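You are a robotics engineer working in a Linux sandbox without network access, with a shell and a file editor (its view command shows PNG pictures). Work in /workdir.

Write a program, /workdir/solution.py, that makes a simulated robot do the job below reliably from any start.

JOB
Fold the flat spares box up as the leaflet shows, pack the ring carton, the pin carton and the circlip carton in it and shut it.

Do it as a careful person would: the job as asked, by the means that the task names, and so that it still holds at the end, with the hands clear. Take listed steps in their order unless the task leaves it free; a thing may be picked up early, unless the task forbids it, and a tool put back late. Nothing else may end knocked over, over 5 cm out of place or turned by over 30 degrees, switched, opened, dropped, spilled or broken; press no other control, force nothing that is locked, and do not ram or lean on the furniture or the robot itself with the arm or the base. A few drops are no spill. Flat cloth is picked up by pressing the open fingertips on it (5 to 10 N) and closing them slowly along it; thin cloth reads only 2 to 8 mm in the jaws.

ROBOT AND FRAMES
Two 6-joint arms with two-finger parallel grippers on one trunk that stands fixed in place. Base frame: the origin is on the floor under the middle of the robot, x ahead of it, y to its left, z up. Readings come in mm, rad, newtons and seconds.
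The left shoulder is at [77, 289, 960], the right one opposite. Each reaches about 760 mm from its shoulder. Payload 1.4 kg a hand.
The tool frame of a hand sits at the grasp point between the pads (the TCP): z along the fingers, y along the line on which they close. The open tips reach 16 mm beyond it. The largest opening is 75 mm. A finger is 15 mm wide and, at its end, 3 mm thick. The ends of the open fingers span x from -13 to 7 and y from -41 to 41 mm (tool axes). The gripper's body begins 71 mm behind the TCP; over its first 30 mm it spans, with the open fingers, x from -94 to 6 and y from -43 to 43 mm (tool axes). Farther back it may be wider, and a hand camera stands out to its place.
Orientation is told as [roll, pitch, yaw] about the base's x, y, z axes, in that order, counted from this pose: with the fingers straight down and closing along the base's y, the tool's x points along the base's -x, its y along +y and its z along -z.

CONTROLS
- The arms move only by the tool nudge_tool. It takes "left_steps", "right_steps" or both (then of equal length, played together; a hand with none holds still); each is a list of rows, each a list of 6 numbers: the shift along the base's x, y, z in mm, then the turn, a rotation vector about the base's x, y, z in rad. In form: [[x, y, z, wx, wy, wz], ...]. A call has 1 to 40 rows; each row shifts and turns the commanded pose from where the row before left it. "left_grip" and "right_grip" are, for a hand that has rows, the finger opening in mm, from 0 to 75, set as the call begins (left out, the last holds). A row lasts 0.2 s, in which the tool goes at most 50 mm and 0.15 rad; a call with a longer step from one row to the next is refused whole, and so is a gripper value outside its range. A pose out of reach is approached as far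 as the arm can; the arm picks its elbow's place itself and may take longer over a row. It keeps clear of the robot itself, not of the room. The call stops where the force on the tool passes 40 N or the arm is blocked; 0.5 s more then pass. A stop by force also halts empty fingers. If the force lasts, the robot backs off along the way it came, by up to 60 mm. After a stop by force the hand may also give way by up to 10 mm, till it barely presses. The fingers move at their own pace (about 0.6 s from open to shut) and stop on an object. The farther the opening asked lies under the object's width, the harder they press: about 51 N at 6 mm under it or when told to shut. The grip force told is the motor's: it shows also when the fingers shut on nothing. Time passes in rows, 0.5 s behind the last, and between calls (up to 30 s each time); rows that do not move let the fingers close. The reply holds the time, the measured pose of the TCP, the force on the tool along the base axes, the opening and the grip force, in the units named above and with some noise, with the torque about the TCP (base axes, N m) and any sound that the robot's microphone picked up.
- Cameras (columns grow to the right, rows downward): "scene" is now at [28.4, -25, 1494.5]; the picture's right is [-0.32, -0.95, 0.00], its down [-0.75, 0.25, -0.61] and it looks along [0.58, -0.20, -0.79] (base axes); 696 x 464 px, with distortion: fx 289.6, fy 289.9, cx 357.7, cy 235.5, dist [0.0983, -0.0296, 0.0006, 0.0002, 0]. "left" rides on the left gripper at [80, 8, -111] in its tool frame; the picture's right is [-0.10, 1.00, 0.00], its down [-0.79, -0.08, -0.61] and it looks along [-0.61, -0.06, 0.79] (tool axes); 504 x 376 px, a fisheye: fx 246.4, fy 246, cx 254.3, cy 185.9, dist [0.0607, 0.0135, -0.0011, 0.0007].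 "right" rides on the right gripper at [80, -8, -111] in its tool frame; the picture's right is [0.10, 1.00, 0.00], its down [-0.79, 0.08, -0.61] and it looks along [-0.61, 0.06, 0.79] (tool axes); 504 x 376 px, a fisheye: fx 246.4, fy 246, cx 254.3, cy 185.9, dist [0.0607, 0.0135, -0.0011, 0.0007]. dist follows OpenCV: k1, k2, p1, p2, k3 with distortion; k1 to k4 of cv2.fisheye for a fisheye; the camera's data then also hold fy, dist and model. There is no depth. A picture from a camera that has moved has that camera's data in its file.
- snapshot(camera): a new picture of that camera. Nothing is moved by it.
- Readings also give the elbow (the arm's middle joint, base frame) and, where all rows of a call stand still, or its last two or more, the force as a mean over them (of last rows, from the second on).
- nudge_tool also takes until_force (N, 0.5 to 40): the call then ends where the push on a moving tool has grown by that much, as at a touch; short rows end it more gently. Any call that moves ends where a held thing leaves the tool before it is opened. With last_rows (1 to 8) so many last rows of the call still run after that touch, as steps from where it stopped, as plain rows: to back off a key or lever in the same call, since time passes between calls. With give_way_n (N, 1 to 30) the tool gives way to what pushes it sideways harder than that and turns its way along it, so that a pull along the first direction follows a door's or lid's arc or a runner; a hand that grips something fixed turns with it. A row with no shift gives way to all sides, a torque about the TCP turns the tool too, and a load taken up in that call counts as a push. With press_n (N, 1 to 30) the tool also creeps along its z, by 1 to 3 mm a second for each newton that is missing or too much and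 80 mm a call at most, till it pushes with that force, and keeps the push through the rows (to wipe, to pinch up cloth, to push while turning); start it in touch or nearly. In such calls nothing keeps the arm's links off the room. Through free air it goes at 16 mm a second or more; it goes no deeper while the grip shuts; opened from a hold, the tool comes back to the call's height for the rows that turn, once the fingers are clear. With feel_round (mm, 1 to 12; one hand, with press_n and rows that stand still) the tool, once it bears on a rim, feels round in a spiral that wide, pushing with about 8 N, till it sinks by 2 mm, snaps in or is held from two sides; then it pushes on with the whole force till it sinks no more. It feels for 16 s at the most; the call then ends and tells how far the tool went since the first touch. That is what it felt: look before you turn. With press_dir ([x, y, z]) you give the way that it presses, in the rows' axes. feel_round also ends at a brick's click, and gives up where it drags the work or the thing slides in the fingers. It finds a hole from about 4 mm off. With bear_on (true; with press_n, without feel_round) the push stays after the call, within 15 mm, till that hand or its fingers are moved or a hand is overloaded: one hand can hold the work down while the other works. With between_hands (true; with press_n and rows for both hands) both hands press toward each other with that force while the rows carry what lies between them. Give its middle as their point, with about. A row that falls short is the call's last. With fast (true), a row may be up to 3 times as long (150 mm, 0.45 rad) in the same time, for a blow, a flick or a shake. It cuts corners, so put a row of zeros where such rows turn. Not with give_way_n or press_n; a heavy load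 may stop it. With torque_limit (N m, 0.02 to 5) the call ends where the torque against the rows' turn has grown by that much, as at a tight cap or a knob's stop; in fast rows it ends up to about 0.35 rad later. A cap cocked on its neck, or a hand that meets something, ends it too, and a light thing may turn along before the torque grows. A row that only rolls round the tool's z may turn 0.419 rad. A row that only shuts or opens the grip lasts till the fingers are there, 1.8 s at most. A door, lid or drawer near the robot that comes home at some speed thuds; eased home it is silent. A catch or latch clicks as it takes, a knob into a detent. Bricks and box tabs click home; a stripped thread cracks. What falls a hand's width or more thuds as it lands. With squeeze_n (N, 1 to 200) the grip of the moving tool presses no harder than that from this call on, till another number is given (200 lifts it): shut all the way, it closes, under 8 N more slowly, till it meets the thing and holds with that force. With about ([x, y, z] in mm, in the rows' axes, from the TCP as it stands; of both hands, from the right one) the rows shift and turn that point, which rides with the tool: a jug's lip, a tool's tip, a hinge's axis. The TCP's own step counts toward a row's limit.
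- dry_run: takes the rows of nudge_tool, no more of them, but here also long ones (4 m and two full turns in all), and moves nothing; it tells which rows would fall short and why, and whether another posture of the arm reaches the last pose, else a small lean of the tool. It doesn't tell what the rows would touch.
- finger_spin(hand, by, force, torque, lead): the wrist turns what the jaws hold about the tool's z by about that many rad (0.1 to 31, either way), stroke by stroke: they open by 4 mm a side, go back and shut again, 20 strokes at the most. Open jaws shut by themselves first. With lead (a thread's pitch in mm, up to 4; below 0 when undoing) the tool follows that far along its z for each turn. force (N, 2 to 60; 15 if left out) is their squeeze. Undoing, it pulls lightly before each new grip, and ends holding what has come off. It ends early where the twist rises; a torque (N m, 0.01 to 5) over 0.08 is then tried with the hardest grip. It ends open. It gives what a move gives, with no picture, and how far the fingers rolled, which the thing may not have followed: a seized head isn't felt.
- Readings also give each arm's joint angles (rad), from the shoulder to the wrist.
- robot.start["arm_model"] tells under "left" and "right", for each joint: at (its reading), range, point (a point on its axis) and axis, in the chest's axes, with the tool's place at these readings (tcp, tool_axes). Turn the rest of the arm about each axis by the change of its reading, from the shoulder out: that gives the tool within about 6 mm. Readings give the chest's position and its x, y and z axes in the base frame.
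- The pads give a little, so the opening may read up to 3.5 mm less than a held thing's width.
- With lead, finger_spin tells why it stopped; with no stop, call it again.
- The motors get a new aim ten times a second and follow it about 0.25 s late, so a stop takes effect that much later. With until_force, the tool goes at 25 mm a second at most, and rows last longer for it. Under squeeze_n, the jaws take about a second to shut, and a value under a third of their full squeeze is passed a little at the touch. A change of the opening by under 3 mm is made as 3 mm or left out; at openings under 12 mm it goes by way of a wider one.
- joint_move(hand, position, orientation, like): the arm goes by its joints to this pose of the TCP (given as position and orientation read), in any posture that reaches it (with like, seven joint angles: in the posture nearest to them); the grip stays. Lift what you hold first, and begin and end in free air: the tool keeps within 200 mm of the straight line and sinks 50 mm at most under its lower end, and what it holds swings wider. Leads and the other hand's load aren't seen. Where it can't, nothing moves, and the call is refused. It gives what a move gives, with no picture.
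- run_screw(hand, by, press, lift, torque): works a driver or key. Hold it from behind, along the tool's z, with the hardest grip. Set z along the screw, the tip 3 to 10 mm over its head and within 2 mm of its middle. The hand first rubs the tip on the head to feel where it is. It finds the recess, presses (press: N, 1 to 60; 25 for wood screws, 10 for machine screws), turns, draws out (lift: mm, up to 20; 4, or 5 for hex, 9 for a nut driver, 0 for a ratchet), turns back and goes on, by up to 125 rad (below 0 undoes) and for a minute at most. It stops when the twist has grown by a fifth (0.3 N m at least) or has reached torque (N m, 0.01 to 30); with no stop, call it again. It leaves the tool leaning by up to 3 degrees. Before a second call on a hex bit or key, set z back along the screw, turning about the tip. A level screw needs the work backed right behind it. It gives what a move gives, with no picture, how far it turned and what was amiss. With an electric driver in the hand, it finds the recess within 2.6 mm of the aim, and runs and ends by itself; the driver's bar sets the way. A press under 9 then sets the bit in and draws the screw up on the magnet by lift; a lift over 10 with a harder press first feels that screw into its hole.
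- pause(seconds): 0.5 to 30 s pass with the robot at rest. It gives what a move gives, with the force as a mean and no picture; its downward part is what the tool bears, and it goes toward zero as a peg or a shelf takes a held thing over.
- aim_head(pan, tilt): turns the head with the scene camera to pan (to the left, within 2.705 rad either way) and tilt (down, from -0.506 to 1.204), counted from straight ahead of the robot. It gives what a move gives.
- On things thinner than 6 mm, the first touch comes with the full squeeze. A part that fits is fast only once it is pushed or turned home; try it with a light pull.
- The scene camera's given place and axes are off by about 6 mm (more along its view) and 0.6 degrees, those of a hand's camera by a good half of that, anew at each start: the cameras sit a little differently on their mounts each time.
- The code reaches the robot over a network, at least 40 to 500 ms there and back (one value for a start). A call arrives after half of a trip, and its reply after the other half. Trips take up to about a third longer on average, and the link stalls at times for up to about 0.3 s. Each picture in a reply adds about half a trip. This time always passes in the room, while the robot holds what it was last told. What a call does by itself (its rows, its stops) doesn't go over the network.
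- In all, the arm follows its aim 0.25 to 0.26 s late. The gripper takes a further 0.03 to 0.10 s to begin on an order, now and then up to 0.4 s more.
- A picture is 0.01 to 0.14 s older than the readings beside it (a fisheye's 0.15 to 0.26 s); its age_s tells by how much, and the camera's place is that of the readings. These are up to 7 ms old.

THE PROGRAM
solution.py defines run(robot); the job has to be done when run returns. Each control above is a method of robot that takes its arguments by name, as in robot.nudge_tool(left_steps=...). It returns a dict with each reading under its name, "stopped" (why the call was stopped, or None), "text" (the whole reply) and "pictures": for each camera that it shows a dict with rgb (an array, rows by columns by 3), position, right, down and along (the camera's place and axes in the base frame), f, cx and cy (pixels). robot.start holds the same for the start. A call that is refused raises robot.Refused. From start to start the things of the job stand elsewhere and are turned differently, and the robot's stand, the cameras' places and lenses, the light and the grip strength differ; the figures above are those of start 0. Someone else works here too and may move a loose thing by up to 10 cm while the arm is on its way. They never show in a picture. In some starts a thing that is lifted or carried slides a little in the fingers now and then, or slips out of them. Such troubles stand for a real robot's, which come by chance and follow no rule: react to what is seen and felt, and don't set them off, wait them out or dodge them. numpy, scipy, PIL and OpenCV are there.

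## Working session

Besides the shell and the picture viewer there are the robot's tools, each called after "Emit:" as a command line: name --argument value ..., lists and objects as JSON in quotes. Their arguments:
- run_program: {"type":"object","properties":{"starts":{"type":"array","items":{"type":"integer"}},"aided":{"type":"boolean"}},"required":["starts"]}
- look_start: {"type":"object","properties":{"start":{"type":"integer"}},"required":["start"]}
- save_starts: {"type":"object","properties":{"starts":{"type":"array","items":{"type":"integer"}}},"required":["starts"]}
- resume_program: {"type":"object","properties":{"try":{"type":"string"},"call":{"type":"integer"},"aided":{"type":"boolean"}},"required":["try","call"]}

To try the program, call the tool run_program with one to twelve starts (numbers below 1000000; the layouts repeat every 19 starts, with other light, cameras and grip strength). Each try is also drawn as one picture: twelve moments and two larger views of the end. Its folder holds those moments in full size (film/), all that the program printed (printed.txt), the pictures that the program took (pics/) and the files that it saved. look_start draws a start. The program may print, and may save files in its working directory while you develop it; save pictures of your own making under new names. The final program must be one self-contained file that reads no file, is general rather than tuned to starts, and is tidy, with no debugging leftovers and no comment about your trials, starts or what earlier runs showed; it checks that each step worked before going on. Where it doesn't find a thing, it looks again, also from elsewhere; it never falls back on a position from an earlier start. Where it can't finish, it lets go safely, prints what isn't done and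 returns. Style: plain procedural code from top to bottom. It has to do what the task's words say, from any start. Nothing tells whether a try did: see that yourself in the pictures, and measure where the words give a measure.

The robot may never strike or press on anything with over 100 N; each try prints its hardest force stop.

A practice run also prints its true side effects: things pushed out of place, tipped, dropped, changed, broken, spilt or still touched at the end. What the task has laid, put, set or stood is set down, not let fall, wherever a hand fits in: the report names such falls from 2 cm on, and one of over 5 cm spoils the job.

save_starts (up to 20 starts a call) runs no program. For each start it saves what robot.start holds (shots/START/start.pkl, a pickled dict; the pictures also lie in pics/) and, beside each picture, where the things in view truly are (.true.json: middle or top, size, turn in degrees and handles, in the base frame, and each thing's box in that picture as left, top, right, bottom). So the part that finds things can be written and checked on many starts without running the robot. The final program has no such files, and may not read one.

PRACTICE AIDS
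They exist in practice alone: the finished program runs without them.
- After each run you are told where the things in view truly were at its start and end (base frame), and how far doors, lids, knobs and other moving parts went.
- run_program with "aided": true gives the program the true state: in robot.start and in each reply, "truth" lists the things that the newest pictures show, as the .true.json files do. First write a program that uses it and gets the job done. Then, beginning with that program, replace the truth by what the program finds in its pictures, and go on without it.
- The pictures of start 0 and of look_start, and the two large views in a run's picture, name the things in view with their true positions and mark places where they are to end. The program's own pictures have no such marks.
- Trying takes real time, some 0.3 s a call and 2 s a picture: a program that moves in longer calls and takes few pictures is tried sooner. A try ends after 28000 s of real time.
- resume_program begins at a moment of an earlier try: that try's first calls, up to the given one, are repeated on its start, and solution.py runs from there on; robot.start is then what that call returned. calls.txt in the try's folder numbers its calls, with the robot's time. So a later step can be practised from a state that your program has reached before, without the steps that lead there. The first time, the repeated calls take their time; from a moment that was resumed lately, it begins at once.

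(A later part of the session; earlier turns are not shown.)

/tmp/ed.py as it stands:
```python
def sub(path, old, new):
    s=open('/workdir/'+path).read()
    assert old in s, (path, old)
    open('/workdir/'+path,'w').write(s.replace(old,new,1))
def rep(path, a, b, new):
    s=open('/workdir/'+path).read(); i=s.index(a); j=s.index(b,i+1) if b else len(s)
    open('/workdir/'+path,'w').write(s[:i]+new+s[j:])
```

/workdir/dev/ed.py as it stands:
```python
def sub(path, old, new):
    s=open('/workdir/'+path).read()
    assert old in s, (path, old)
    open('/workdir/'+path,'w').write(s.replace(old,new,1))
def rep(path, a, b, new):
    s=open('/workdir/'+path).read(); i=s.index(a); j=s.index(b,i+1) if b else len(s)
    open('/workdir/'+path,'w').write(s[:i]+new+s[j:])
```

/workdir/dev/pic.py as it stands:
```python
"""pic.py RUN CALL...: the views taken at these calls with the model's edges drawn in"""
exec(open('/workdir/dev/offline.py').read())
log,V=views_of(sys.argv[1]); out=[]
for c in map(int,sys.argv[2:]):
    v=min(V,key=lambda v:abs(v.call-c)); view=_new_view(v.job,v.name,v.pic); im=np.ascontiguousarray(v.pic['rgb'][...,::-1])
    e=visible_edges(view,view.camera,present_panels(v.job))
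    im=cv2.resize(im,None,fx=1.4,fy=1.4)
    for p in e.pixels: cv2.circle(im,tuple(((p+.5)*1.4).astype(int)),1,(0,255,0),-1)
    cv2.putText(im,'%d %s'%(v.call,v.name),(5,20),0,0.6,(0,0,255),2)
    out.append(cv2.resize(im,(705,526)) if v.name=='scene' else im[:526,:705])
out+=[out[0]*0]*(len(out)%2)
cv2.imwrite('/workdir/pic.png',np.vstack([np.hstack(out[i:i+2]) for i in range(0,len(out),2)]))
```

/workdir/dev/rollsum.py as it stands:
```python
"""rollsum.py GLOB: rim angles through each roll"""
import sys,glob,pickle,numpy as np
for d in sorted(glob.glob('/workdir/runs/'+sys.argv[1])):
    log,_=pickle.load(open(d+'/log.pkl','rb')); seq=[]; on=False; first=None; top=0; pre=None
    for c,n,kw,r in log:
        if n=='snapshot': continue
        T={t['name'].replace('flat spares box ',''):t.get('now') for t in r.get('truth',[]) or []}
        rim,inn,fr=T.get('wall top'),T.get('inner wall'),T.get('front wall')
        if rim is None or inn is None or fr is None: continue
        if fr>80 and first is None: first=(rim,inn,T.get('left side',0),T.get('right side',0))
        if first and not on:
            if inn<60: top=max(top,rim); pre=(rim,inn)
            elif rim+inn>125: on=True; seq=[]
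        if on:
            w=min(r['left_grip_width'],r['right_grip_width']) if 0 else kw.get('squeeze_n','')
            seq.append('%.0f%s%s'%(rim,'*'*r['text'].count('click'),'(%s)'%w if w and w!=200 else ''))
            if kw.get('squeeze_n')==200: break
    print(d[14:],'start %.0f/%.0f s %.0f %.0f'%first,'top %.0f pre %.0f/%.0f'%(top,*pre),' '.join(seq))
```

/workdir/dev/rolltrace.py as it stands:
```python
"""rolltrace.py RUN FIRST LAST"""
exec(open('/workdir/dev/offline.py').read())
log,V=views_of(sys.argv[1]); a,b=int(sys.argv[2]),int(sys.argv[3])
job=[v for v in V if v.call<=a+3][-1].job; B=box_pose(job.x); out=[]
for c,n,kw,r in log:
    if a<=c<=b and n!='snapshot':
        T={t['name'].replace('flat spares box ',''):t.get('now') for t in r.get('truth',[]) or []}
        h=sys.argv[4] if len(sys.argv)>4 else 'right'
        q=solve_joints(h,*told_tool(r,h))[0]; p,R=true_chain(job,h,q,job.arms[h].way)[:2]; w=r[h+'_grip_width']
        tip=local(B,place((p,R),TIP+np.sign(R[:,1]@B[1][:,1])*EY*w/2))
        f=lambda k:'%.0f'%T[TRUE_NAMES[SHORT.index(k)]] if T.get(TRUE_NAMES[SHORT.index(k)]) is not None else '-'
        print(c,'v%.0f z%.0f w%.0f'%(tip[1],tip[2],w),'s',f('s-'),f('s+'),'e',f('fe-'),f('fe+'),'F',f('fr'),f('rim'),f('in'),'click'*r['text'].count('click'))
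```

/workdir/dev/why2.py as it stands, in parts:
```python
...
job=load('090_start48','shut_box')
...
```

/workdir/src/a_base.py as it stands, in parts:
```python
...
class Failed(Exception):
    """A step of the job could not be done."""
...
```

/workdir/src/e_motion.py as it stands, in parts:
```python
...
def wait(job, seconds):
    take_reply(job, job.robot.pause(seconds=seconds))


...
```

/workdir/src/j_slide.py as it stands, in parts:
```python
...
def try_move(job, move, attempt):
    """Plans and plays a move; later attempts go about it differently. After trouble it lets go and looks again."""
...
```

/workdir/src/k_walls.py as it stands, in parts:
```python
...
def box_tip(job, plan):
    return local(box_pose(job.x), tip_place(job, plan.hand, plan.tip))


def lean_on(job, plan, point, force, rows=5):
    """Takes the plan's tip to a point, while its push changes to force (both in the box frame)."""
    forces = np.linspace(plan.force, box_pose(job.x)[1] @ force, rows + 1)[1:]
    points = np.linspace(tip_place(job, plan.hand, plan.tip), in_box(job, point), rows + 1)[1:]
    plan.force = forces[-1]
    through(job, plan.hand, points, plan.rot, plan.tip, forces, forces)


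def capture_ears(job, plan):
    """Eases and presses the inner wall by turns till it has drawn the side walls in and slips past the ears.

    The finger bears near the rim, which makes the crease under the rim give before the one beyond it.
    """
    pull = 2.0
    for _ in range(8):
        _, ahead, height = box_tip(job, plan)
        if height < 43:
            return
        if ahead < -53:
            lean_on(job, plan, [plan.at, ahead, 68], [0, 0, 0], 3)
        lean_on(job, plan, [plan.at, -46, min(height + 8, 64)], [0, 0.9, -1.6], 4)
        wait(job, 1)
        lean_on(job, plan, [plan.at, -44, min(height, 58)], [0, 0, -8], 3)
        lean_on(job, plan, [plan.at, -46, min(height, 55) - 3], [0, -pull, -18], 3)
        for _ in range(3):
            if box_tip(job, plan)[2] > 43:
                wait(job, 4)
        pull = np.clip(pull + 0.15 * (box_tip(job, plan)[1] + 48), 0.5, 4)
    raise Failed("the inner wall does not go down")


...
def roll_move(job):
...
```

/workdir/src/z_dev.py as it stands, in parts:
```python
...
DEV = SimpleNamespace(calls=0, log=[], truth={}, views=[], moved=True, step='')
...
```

```bash
cd /workdir; sed -i "s/^    print(d\[14:\]/    if pre: print(d[14:]/" dev/rollsum.py; python3 dev/rollsum.py '114*'; grep -h -e '>> roll' runs/114_start12[2367]/out.txt | cut -c1-90; n=$(grep -m1 '>> roll' runs/114_start123/out.txt | awk '{print $1}'); python3 dev/rolltrace.py 114_start123 $((n+12)) $((n+42)) | paste - -
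```

```text
114_start120 start 19/7 s 69 75 top 68 pre 68/26 62 61 62(25) 61(25) 63(30) 65(30) 66(30) 67(30) 67(30) 66
114_start121 start 18/8 s 74 72 top 92 pre 92/21 95 89(25) 76(25) 69(30) 73(30) 73 74
114_start122 start 5/4 s 71 74 top 99 pre 97/60 86(25) 76(25) 70(30) 71(30) 71(30) 71(30) 72(30) 74
114_start123 start 13/6 s 72 73 top 94 pre 94/18 95 93(25) 94(25) 70(30) 76(30) 80**(30) 80
114_start124 start 8/7 s 72 72 top 99 pre 97/59 97(25) 92(25) 72(30) 76(30) 79**(30) 79
114_start125 start 17/6 s 76 72 top 98 pre 98/33 95 95(25) 91(25) 71(30) 76(30) 80**(30) 80
114_start126 start 14/6 s 74 73 top 98 pre 98/48 96 94(25) 82(25) 70(30) 77(30) 80**(30) 80
114_start127 start 21/11 s 74 73 top 98 pre 96/48 96(25) 97(25) 70(30) 77(30) 81**(30) 81
114_start128 start 17/7 s 72 72 top 98 pre 96/58 94(25) 70(30) 76(30) 80**(30) 80
114_start129 start 12/6 s 72 72 top 99 pre 96/56 96(25) 72(30) 76(30) 79(30) 81**(30) 81
114_start93 start 19/7 s 69 72 top 98 pre 98/56 96 94(25) 81(25) 70(30) 73(30) 78(30) 81**(30) 80
114_start98 start 17/8 s 74 72 top 98 pre 98/31 97 93(25) 94(25) 69(30) 72(30) 72 74
 325 >> roll inner: r 0.0/1.0 at 0 z [   0.   -0. -100.] hold [ 0. 40.] [0. 0. 0.] var 0.0
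 304 >> roll inner: r 0.0/0.6 at 0 z [   0.   -0. -100.] hold [ 0. 40.] [0. 0. 0.] var 0.0
 287 >> roll inner: r 0.1/0.9 at 12 z [   0.   -0. -100.] hold [ 0. 40.] [0. 0. 0.] var 0.
 341 >> roll inner: r 0.0/0.9 at 0 z [   0.   -0. -100.] hold [-64.  20.] [0. 0. 0.] var 0
316 v-42 z72 w66 s 71 72 e 116 119 F 98 24 12 	317 v-33 z59 w66 s 71 71 e 128 129 F 100 49 12 
318 v-34 z58 w66 s 72 71 e 129 129 F 100 50 12 	319 v-35 z57 w66 s 72 72 e 130 130 F 100 51 12 
320 v-40 z67 w66 s 71 72 e 115 114 F 97 43 7 	321 v-42 z69 w66 s 71 71 e 112 112 F 96 41 6 
322 v-38 z59 w66 s 75 76 e 119 118 F 96 53 11 	323 v-39 z56 w66 s 76 77 e 122 121 F 96 57 12 
324 v-39 z54 w66 s 78 79 e 124 123 F 95 62 12 	325 v-40 z53 w66 s 79 80 e 124 124 F 95 64 12 
326 v-40 z53 w66 s 80 80 e 125 124 F 94 66 12 	327 v-42 z63 w66 s 78 80 e 109 105 F 92 57 6 
328 v-43 z64 w66 s 78 80 e 107 104 F 92 56 6 	329 v-39 z56 w66 s 82 83 e 110 105 F 92 62 14 
330 v-47 z41 w66 s 91 90 e 92 89 F 86 94 18 	331 v-51 z14 w66 s 90 90 e 90 90 F 89 95 65 
332 v-51 z14 w22 s 90 90 e 90 90 F 89 93 67 	333 v-46 z12 w24 s 90 90 e 90 90 F 89 94 65 
334 v-61 z12 w9 s 88 88 e 90 90 F 90 70 110 	335 v-60 z10 w10 s 89 89 e 90 90 F 90 76 104 
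336 v-59 z9 w12 s 89 89 e 90 90 F 91 80 100 clickclick	337 v-50 z1 w74 s 89 89 e 90 90 F 90 80 99 
338 v-64 z48 w75 s 89 89 e 90 90 F 90 80 99 	339 v-71 z79 w0 s 89 89 e 90 90 F 90 80 99 
341 v-71 z79 w0 s 89 89 e 90 90 F 90 80 99 	342 v-71 z79 w0 s 89 89 e 90 90 F 90 80 99 
343 v-18 z24 w0 s 89 89 e 90 90 F 90 80 99 	344 v-22 z-1 w0 s 89 89 e 90 90 F 90 80 99 
345 v-22 z-1 w0 s 89 89 e 90 90 F 90 80 99 	
```

```bash
cd /workdir; cat dev/roll2.py; cat > dev/roll3.py <<'E'
def one(job):
    DEV.verbose=False
    job.clicks=0
    try_move(job, roll_move(job), 0)
DEV_STEPS=[('lock_front',one)]
E
cat > /tmp/e.py <<'E'
exec(open('/workdir/dev/ed.py').read())
rep('src/k_walls.py','''    pull = 2.0
    for _ in range(8):''','''    raise Failed("the inner wall does not go down")''','''    pull = 2.0
    for turns in range(9):
        _, ahead, height = box_tip(job, plan)
        if height < 38:
            return
        spot = -52 if 0 < turns and height > 46 else -46
        if ahead < spot - 5:
            lean_on(job, plan, [plan.at, ahead, 68], [0, 0, 0], 3)
        lean_on(job, plan, [plan.at, spot, min(height + 8, 64)], [0, 0.9, -1.6], 4)
        wait(job, 1)
        lean_on(job, plan, [plan.at, spot + 2, min(height, 58)], [0, 0, -8], 3)
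        lean_on(job, plan, [plan.at, spot, min(height, 55) - 3], [0, -pull, -18], 6)
        for _ in range(3):
            if box_tip(job, plan)[2] > 43:
                wait(job, 4)
        pull = np.clip(pull + 0.15 * (box_tip(job, plan)[1] - spot + 2), 0.5, 4)
''')
E
cp src/k_walls.py /tmp/k_walls_old.py; python3 /tmp/e.py; ./build.py roll3 114_start120 327
```

```text
def allt(): return ' '.join('%s %.1f'%(k,tr(k)) for k in ('fr','rim','in'))
_mj=move_jaws
def move_jaws(job,plan,*a):
    r=_mj(job,plan,*a); z=box_pose(job.x)[1].T@tool_pose(job,plan.hand)[1][:,1]
    print('   jaws',a[:2],np.array(a[2]),*a[3:],'w %.1f g %.0f'%(r,job.reply[plan.hand+'_grip_force']),tipbox(job,plan.hand,plan.tip*[1,0,1]),allt(),'Fz %.0f tilt %.1f box %s'%(job.reply[plan.hand+'_wrist_force'][2],-np.arctan(z[2]/z[1])/DEG,tb()[2:])); return r
_oj=open_jaws
def open_jaws(job,hand,opening):
    _oj(job,hand,opening); print('   after open',allt())
_pt=press_tabs
def press_tabs(job,hand,rot):
    print('   after stand off',allt()); _pt(job,hand,rot); print('   after press',allt(),job.locked)
def lock_front(job):
    job.clicks=0; try_move(job,roll_move(job),0); raise RuntimeError('stop')
DEV_STEPS=[('lock_front',lock_front)]
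resume 114_start120 call 327
```

Emit:
resume_program --try "114_start120" --call 327 --aided true

```text
start 120: the program ran to its end; ended at 871 s after 75 calls; force stops 0; side effects: none; picture: runs/115_start120/film.png
truly, at the start (base frame, mm): flat spares box middle [428.0, 57.0, 741.0], turned -3.0 degrees; ring carton middle [625.0, -139.0, 749.0], turned -59.0 degrees; flat spares box inside top [428.0, 59.0, 743.0], turned -3.0 degrees; pin carton middle [462.0, -198.0, 750.0], turned 113.0 degrees; circlip carton middle [343.0, -167.0, 749.0], turned 13.0 degrees; flat spares box left side middle [308.0, 63.0, 741.0], turned to 0.0 degrees (shut 90.0, open 0.0); flat spares box left back ear middle [312.0, 158.0, 741.0], turned to 0.0 degrees (shut 90.0, open 0.0); flat spares box back wall middle [433.0, 153.0, 741.0], turned to -0.0 degrees (shut 90.0, open 0.0); flat spares box left front ear middle [303.0, -34.0, 741.0], turned to -0.0 degrees (shut 90.0, open 0.0); flat spares box left lid wing middle [327.0, 252.0, 741.0], turned to 0.0 degrees (shut 90.0, open 0.0); flat spares box front wall middle [423.0, -38.0, 741.0], turned to -0.0 degrees (shut 90.0, open 0.0); flat spares box lid middle [437.0, 243.0, 741.0], turned to -0.0 degrees (shut 90.0, open 0.0); flat spares box wall top middle [422.0, -66.0, 741.0], turned to -0.0 degrees (shut 90.0, open 0.0); flat spares box inner wall middle [421.0, -93.0, 741.0], turned to -0.0 degrees (shut 90.0, open 0.0); flat spares box right side middle [549.0, 51.0, 741.0], turned to 0.0 degrees (shut 90.0, open 0.0); flat spares box right back ear middle [553.0, 147.0, 741.0], turned to 0.0 degrees (shut 90.0, open 0.0)
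truly, at the end (base frame, mm): flat spares box middle [427.0, 47.0, 742.0], turned 3.0 degrees; ring carton middle [625.0, -139.0, 749.0], turned -59.0 degrees; flat spares box inside top [427.0, 49.0, 743.0], turned 3.0 degrees; pin carton middle [462.0, -198.0, 750.0], turned 113.0 degrees; circlip carton middle [343.0, -167.0, 749.0], turned 13.0 degrees; flat spares box lid flap middle [412.0, 319.0, 741.0], turned to 0.0 degrees (shut 90.0, open 0.0); flat spares box left lid wing middle [306.0, 230.0, 742.0], turned to 0.1 degrees (shut 90.0, open 0.0); flat spares box lid middle [417.0, 233.0, 742.0], turned to -0.0 degrees (shut 90.0, open 0.0); flat spares box left back ear middle [348.0, 115.0, 770.0], turned to 81.7 degrees (shut 90.0, open 0.0); flat spares box right lid wing middle [526.0, 242.0, 742.0], turned to 1.2 degrees (shut 90.0, open 0.0); flat spares box back wall middle [422.0, 143.0, 742.0], turned to 0.0 degrees (shut 90.0, open 0.0); flat spares box right back ear middle [498.0, 124.0, 770.0], turned to 80.8 degrees (shut 90.0, open 0.0); flat spares box wall top middle [433.0, -50.0, 785.0], turned to 40.4 degrees (shut 90.0, open 0.0); flat spares box left side middle [326.0, 41.0, 765.0], turned to 78.7 degrees (shut 90.0, open 0.0); flat spares box left front ear middle [359.0, -30.0, 771.0], turned to 80.4 degrees (shut 90.0, open 0.0); flat spares box inner wall middle [432.0, -28.0, 796.0], turned to 63.2 degrees (shut 90.0, open 0.0)
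truly, parts that move: flat spares box left side turns from 90 (shut) to 0 (open) degrees: 0 at the start, 0 to 130.6 on the way, 78.7 at the end; flat spares box left back ear turns from 90 (shut) to 0 (open) degrees: 0 at the start, -1.5 to 144.6 on the way, 81.7 at the end; flat spares box back wall turns from 90 (shut) to 0 (open) degrees: -0 at the start, -0.2 to 0.3 on the way, 0 at the end; flat spares box left front ear turns from 90 (shut) to 0 (open) degrees: -0 at the start, -0 to 130.3 on the way, 80.4 at the end; flat spares box left lid wing turns from 90 (shut) to 0 (open) degrees: 0 at the start, 0 to 0.1 on the way, 0.1 at the end; flat spares box front wall turns from 90 (shut) to 0 (open) degrees: -0 at the start, -0.1 to 100 on the way, 56.6 at the end; flat spares box lid turns from 90 (shut) to 0 (open) degrees: -0 at the start, -0 to -0 on the way, -0 at the end; flat spares box wall top turns from 90 (shut) to 0 (open) degrees: -0 at the start, -0 to 73.5 on the way, 40.4 at the end
```

```bash
cd /workdir; ./p "" 150; r=$(ls runs | tail -1); python3 dev/rolltrace.py $r 330 385 | tail -n +11 | paste - -
```

```text
== 115_start120
--- lock_front at call 327, clock 717
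 327 >> roll inner: r 0.0/0.4 at 0 z [ 13.  -0. -99.] hold [-32.  40.] [0. 0. 0.] var 0.0 1s
 329 r 84/93 box 428 46 y3 (-1 -3 -1) s- 70/77 fe- 71/74 be- 85/119MISS s+ 76 fe+ 79 be+ 81 fr 36 rim 13 in 4/1
       pushed 94% 9.3 N  fe- 130 s+ 71 fe+ 131 fr 100 rim 49 in 13
 394 r 47/79 box 428 47 y3 (+0 -3 +0) s- 79/86 fe- 81/90 be- 82/118MISS s+ 79 fe+ 81/89 fr 57/90MISS rim 41/82MISS in 64/99MISS
 394 !! the inner wall has sprung open 
 402 A 277/279 box 427 47 y3 (+1 -3 +0) fe- 80/90 be- 82/124MISS rim 40/61MISS in 63/44MISS
--- end at call 402, clock 870
340 v-37 z59 w66 s 71 71 e 129 133 F 100 47 13 	341 v-37 z58 w66 s 71 71 e 130 131 F 100 48 13 
342 v-37 z58 w66 s 71 71 e 130 131 F 100 49 13 	343 v-46 z67 w66 s 70 70 e 116 115 F 97 41 9 
344 v-47 z68 w66 s 70 70 e 114 114 F 97 40 9 	345 v-41 z60 w66 s 73 74 e 121 120 F 97 50 12 
346 v-43 z57 w66 s 75 75 e 124 124 F 97 54 12 	347 v-43 z55 w66 s 77 77 e 127 127 F 96 59 12 
348 v-43 z54 w66 s 78 78 e 128 128 F 96 61 12 	349 v-44 z54 w66 s 79 79 e 129 129 F 96 63 12 
350 v-49 z66 w66 s 77 78 e 106 105 F 93 50 8 	351 v-49 z66 w66 s 77 78 e 106 105 F 93 50 8 
352 v-45 z58 w66 s 80 81 e 108 106 F 92 58 12 	353 v-48 z57 w66 s 81 82 e 108 106 F 92 59 15 
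354 v-50 z56 w66 s 81 82 e 108 105 F 90 62 15 	355 v-50 z55 w66 s 81 82 e 108 104 F 90 64 15 
356 v-51 z55 w66 s 81 83 e 108 103 F 89 66 15 	357 v-51 z67 w66 s 80 81 e 98 95 F 88 53 8 
358 v-51 z67 w66 s 79 81 e 97 94 F 88 52 7 	359 v-46 z59 w66 s 81 82 e 103 99 F 91 56 15 
360 v-50 z56 w66 s 82 83 e 102 98 F 90 58 18 	361 v-53 z54 w66 s 83 84 e 99 93 F 86 65 20 
362 v-54 z54 w66 s 84 84 e 98 90 F 84 68 21 	363 v-55 z53 w66 s 84 85 e 97 89 F 83 70 21 
364 v-52 z65 w66 s 84 82 e 89 90 F 85 57 13 	365 v-53 z66 w66 s 83 81 e 89 90 F 85 55 13 
366 v-44 z55 w66 s 84 84 e 98 98 F 91 63 21 	367 v-52 z51 w66 s 84 85 e 92 92 F 86 64 34 
368 v-55 z49 w66 s 85 86 e 89 89 F 84 67 40 	369 v-55 z48 w66 s 86 86 e 89 89 F 84 68 40 
370 v-55 z48 w66 s 86 86 e 89 89 F 84 69 40 	371 v-53 z61 w66 s 86 82 e 89 88 F 83 56 28 
372 v-52 z62 w66 s 82 82 e 88 88 F 84 55 27 	373 v-47 z47 w66 s 86 86 e 92 92 F 88 69 40 
374 v-57 z38 w66 s 87 87 e 89 89 F 88 69 74 	375 v-55 z70 w66 s 87 79 e 88 85 F 72 44 40 
376 v-33 z54 w66 s 82 82 e 102 107 F 87 48 48 	377 v-33 z54 w66 s 83 83 e 102 108 F 88 48 48 
378 v-32 z50 w66 s 84 85 e 108 113 F 92 48 49 	379 v-35 z46 w66 s 85 86 e 107 113 F 91 44 56 
380 v-58 z8 w66 s 88 88 e 90 90 F 89 74 98 	381 v-57 z4 w66 s 88 88 e 90 90 F 89 70 100 
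382 v-61 z7 w20 s 88 88 e 90 90 F 90 69 106 	383 v-48 z5 w24 s 88 88 e 90 90 F 88 66 95 
384 v-64 z5 w8 s 88 88 e 90 90 F 90 68 112 	385 v-61 z2 w9 s 88 88 e 90 90 F 90 69 111 
```

```bash
cd /workdir; sed -i "s/,'click'\*r\['text'\].count('click'))/,(np.array(r[h+'_wrist_force'])@B[1]).round()[1:],'click'*r['text'].count('click'))/" dev/rolltrace.py; python3 dev/rolltrace.py 115_start120 352 374 | paste - -; echo; python3 dev/rolltrace.py 114_start123 322 331 | paste - -; echo;  n=$(grep -m1 '>> roll' runs/114_start126/out.txt | awk '{print $1}'); python3 dev/rolltrace.py 114_start126 $((n+17)) $((n+36)) | paste - -; python3 dev/pic.py 115_start120 392 393; cat src/h_hold.py | sed -n 1,110p
```

```text
352 v-45 z58 w66 s 80 81 e 108 106 F 92 58 12 [-0. 13.] 	353 v-48 z57 w66 s 81 82 e 108 106 F 92 59 15 [ 6. 16.] 
354 v-50 z56 w66 s 81 82 e 108 105 F 90 62 15 [ 3. 16.] 	355 v-50 z55 w66 s 81 82 e 108 104 F 90 64 15 [ 4. 16.] 
356 v-51 z55 w66 s 81 83 e 108 103 F 89 66 15 [ 2. 16.] 	357 v-51 z67 w66 s 80 81 e 98 95 F 88 53 8 [-1. -2.] 
358 v-51 z67 w66 s 79 81 e 97 94 F 88 52 7 [-2. -1.] 	359 v-46 z59 w66 s 81 82 e 103 99 F 91 56 15 [ 0. 14.] 
360 v-50 z56 w66 s 82 83 e 102 98 F 90 58 18 [ 5. 17.] 	361 v-53 z54 w66 s 83 84 e 99 93 F 86 65 20 [ 4. 16.] 
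362 v-54 z54 w66 s 84 84 e 98 90 F 84 68 21 [ 3. 15.] 	363 v-55 z53 w66 s 84 85 e 97 89 F 83 70 21 [ 3. 16.] 
364 v-52 z65 w66 s 84 82 e 89 90 F 85 57 13 [-2. -1.] 	365 v-53 z66 w66 s 83 81 e 89 90 F 85 55 13 [-3. -1.] 
366 v-44 z55 w66 s 84 84 e 98 98 F 91 63 21 [-1. 11.] 	367 v-52 z51 w66 s 84 85 e 92 92 F 86 64 34 [ 6. 15.] 
368 v-55 z49 w66 s 85 86 e 89 89 F 84 67 40 [ 5. 12.] 	369 v-55 z48 w66 s 86 86 e 89 89 F 84 68 40 [ 4. 13.] 
370 v-55 z48 w66 s 86 86 e 89 89 F 84 69 40 [ 2. 13.] 	371 v-53 z61 w66 s 86 82 e 89 88 F 83 56 28 [-2. -1.] 
372 v-52 z62 w66 s 82 82 e 88 88 F 84 55 27 [-2. -1.] 	373 v-47 z47 w66 s 86 86 e 92 92 F 88 69 40 [-0. 11.] 
374 v-57 z38 w66 s 87 87 e 89 89 F 88 69 74 [ 6. 12.] 	

322 v-38 z59 w66 s 75 76 e 119 118 F 96 53 11 [ 1. 13.] 	323 v-39 z56 w66 s 76 77 e 122 121 F 96 57 12 [ 6. 17.] 
324 v-39 z54 w66 s 78 79 e 124 123 F 95 62 12 [ 3. 15.] 	325 v-40 z53 w66 s 79 80 e 124 124 F 95 64 12 [ 2. 13.] 
326 v-40 z53 w66 s 80 80 e 125 124 F 94 66 12 [ 2. 14.] 	327 v-42 z63 w66 s 78 80 e 109 105 F 92 57 6 [3. 0.] 
328 v-43 z64 w66 s 78 80 e 107 104 F 92 56 6 [7. 0.] 	329 v-39 z56 w66 s 82 83 e 110 105 F 92 62 14 [ 2. 14.] 
330 v-47 z41 w66 s 91 90 e 92 89 F 86 94 18 [ 4. 10.] 	331 v-51 z14 w66 s 90 90 e 90 90 F 89 95 65 [2. 4.] 

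304 v-41 z60 w66 s 76 76 e 118 117 F 96 53 11 [-0. 14.] 	305 v-43 z57 w66 s 77 77 e 120 120 F 96 57 12 [ 3. 18.] 
306 v-43 z56 w66 s 79 79 e 122 122 F 95 62 12 [ 1. 15.] 	307 v-43 z55 w66 s 80 80 e 123 123 F 94 64 12 [ 1. 14.] 
308 v-44 z54 w66 s 81 81 e 124 124 F 94 66 11 [ 0. 14.] 	309 v-48 z66 w66 s 80 79 e 102 103 F 91 54 6 [6. 0.] 
310 v-48 z66 w66 s 80 79 e 101 102 F 90 54 6 [6. 0.] 	311 v-43 z57 w66 s 84 83 e 103 105 F 92 64 13 [-3. 11.] 
312 v-52 z45 w66 s 90 90 e 89 89 F 84 93 15 [ 4. 12.] 	313 v-51 z44 w66 s 90 90 e 89 89 F 85 93 17 [ 3. 10.] 
314 v-51 z43 w66 s 90 90 e 89 89 F 86 93 18 [ 2. 10.] 	315 v-51 z43 w66 s 90 90 e 89 89 F 86 94 18 [ 3. 10.] 
316 v-45 z55 w66 s 88 88 e 89 89 F 86 77 12 [-2. -2.] 	317 v-45 z56 w66 s 87 87 e 89 89 F 86 76 12 [-2. -2.] 
318 v-44 z39 w66 s 90 90 e 92 93 F 90 98 20 [ 0. 11.] 	319 v-53 z28 w66 s 90 90 e 92 92 F 90 98 48 [5. 8.] 
320 v-50 z13 w66 s 90 90 e 90 90 F 89 96 63 [-3.  2.] 	321 v-53 z16 w22 s 90 90 e 90 90 F 89 94 67 [-1.  3.] 
322 v-53 z5 w24 s 89 89 e 90 90 F 89 82 83 [-0.  3.] 	323 v-64 z5 w9 s 88 88 e 90 90 F 90 70 110 [ 9. -0.] 
# ---------------------------------------------------------------- holding the box down

HOLD_FORCE = 16.0
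HOLD_SPOTS = {"floor": grid_points([-64, -32, 0, 32, 64], [-40, -20, 0, 20, 40], [HALF_CARD]),
              "front": grid_points([-50, -25, 0, 25, 50], [-68], [24]),
              "rim": grid_points([-50, -25, 0, 25, 50], [-69], [49.6])}
NO_PLAN = SimpleNamespace(total=14.0)


def claw_points(opening, sides=(1, -1)):
    """Points along the edges of the fingers' ends."""
    z = np.r_[np.arange(16, 6, -0.5), np.arange(6, -26, -1.5)]
    back, front, thick = (np.interp(-z, -FINGER[:, 0], FINGER[:, k]) for k in (1, 2, 3))
    edges = [np.stack([x, y, z], 1) for x in (back, front) for y in (0 * thick, thick)]
    edges += [np.array([[x, y, 16] for x in np.linspace(-5, 6, 12) for y in (0, 1.25, 2.5)])]
    return np.vstack([(np.vstack(edges) + [0, opening / 2, 0]) * [1, side, 1] for side in sides])


def lowest_point(rot, opening=0.0):
    """The tool's point that is lowest at each of these rotations."""
    points = claw_points(opening)
    points = points[points[:, 2] == 16]
    return points[turned(rot, points)[..., 2].argmin(-1)]


def hold_choices(job, hand, support, stages):
    """Ways in which the hand could press on the floor, or pinch the front wall, while the box goes through stages."""
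    spots = HOLD_SPOTS[support]
    point = in_box(job, spots)
    if support == "floor":
        toward = bearing(hand, point.mean(0))
        twist, lean, sideways = grid_points([-1.5, -1, -0.5, 0, 0.5, 1, 1.5], [0, 0.2, 0.4, 0.55, 0.7, 0.85],
                                            [-0.5, -0.25, 0, 0.25, 0.5]).T
        rots = hand_rotation(toward + twist, np.hypot(lean, sideways), toward + np.arctan2(sideways, lean))
        square = tool_choices(box_heading(job, EY), [-24, -12, 0, 12, 24], np.arange(-36, 37, 12), [90, 270])
        rots, twist = np.concatenate([rots, square]), np.r_[twist, np.ones(len(square))]
        opening, force, touched, awkward = 0, HOLD_FORCE, (), 0.03 * twist ** 2
    elif support == "rim":
        rots = tool_choices(box_heading(job, EY), [14, 22, 30, 38], np.arange(-36, 37, 12), [90, 270])
        opening, force, touched, awkward = 0, HOLD_FORCE, FRONT_PANELS, 0
    else:
        rots = tool_choices(box_heading(job, EY), [0], np.arange(-40, 41, 10), [90, 270])
        opening, force, touched, awkward = PINCH_OPENING, HOLD_FORCE / 2, FRONT_PANELS, 0
    positions = point[:, None] - np.einsum("nij,nj->ni", rots, lowest_point(rots))
    spot, pick = np.divmod(np.arange(len(spots) * len(rots)), len(rots))
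    rated = path_costs(job, hand, positions.reshape(-1, 1, 3), rots[pick][:, None], opening, [], -force * EZ)
    spot, pick = spot[rated.keep], pick[rated.keep]
    choices = SimpleNamespace(spots=spots[spot], rots=rots[pick], balls=rated.balls[:, 0], aimed=rated.aimed[:, 0],
                              costs=rated.costs + 0.4 + (1 + rots[:, 2, 2] + awkward)[pick])
    arm = job.arms[hand]
    if arm.holds is not None and np.linalg.norm(spots - arm.holds, axis=1).min() < 1:
        present = dict(spots=arm.holds, rots=np.zeros((3, 3)), balls=present_balls(job, hand), costs=job.variety,
                       aimed=aimed_balls(hand, arm.aim, np.zeros(3), 0)[0])
        for key, value in present.items():
            setattr(choices, key, np.concatenate([getattr(choices, key), [value]]))
    gaps = card_gaps(stages[0], choices.balls, touched, FINGER_SIDE != 0)
    for poses in stages[1:]:
        still = ["~" + p.name for p, a, b in zip(PANELS, poses, stages[0]) if np.allclose(a[1], b[1])]
        gaps = np.minimum(gaps, card_gaps(poses, choices.balls, [*touched, *still], FINGER_SIDE != 0))
    choices.costs += crowding((gaps / np.where(FINGER_SIDE != 0, 1.0, 1.5)).min(-1, initial=99), 4, 14)
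    return choices


def hold_strain(job, spots, points, forces):
    """How near the floor, held at each of the spots, comes to tipping or turning under forces at points."""
    box = box_pose(job.x)
    points, forces = local(box, points), forces @ box[1]
    down = HOLD_FORCE - forces[:, 2]
    centres = (HOLD_FORCE * spots[:, None] - forces[:, 2:] * points + forces * points[:, 2:]) / down[:, None]
    twists = np.cross(points - spots[:, None], forces)[..., 2] / down
    return (crowding(-outside(PANELS[0], centres).max(1), 5, 45)
            + 0.5 * (np.abs(twists).max(1) / 20) ** 2)


def best_few(rated, count):
    """Indices into rated of its cheapest candidates whose hands lie well apart."""
    costs, picks = rated.costs.copy(), []
    body = rated.balls[:, rated.balls.shape[1] // 2, [CAMERA_BALL, CAMERA_BALL - 1]].reshape(len(costs), 6)
    while len(picks) < count and len(costs) and costs.min() < 10:
        picks.append(costs.argmin())
        costs[np.linalg.norm(body - body[picks[-1]], axis=1) < 75] = np.inf
    return picks


def retry_cost(job, hand, at, rot):
    """What it costs to go about a move as in the attempts that failed."""
    return sum(0.4 * np.array_equal(failed.at, at) + 0.4 * (np.linalg.norm(turn_between(failed.rot, rot)) < 0.3)
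               for failed in job.tried if failed.hand == hand)


def pair_up(job, options, support, stages):
    """Picks the best of the working hand's options that leaves the other hand a way to hold the support down."""
    choices, best = {}, NO_PLAN
    for option in options:
        option.cost += retry_cost(job, option.hand, option.at, option.rot)
    for option in sorted(options, key=lambda o: o.cost):
        if option.cost >= best.total:
            break
        helper = OTHER[option.hand]
        if helper not in choices:
            choices[helper] = hold_choices(job, helper, support, stages)
        holds = choices[helper]
        if len(holds.costs) == 0:
            continue
        costs = holds.costs + (support == "floor") * hold_strain(job, holds.spots, option.points, option.forces)
        for few in np.array_split(np.argsort(costs)[:720], 12):
            few = few[option.cost + costs[few] < best.total]
            if len(few) == 0:
                break
            totals = option.cost + costs[few] + crowding(arms_gap(holds.balls[few], option.balls), 20, 50)
```

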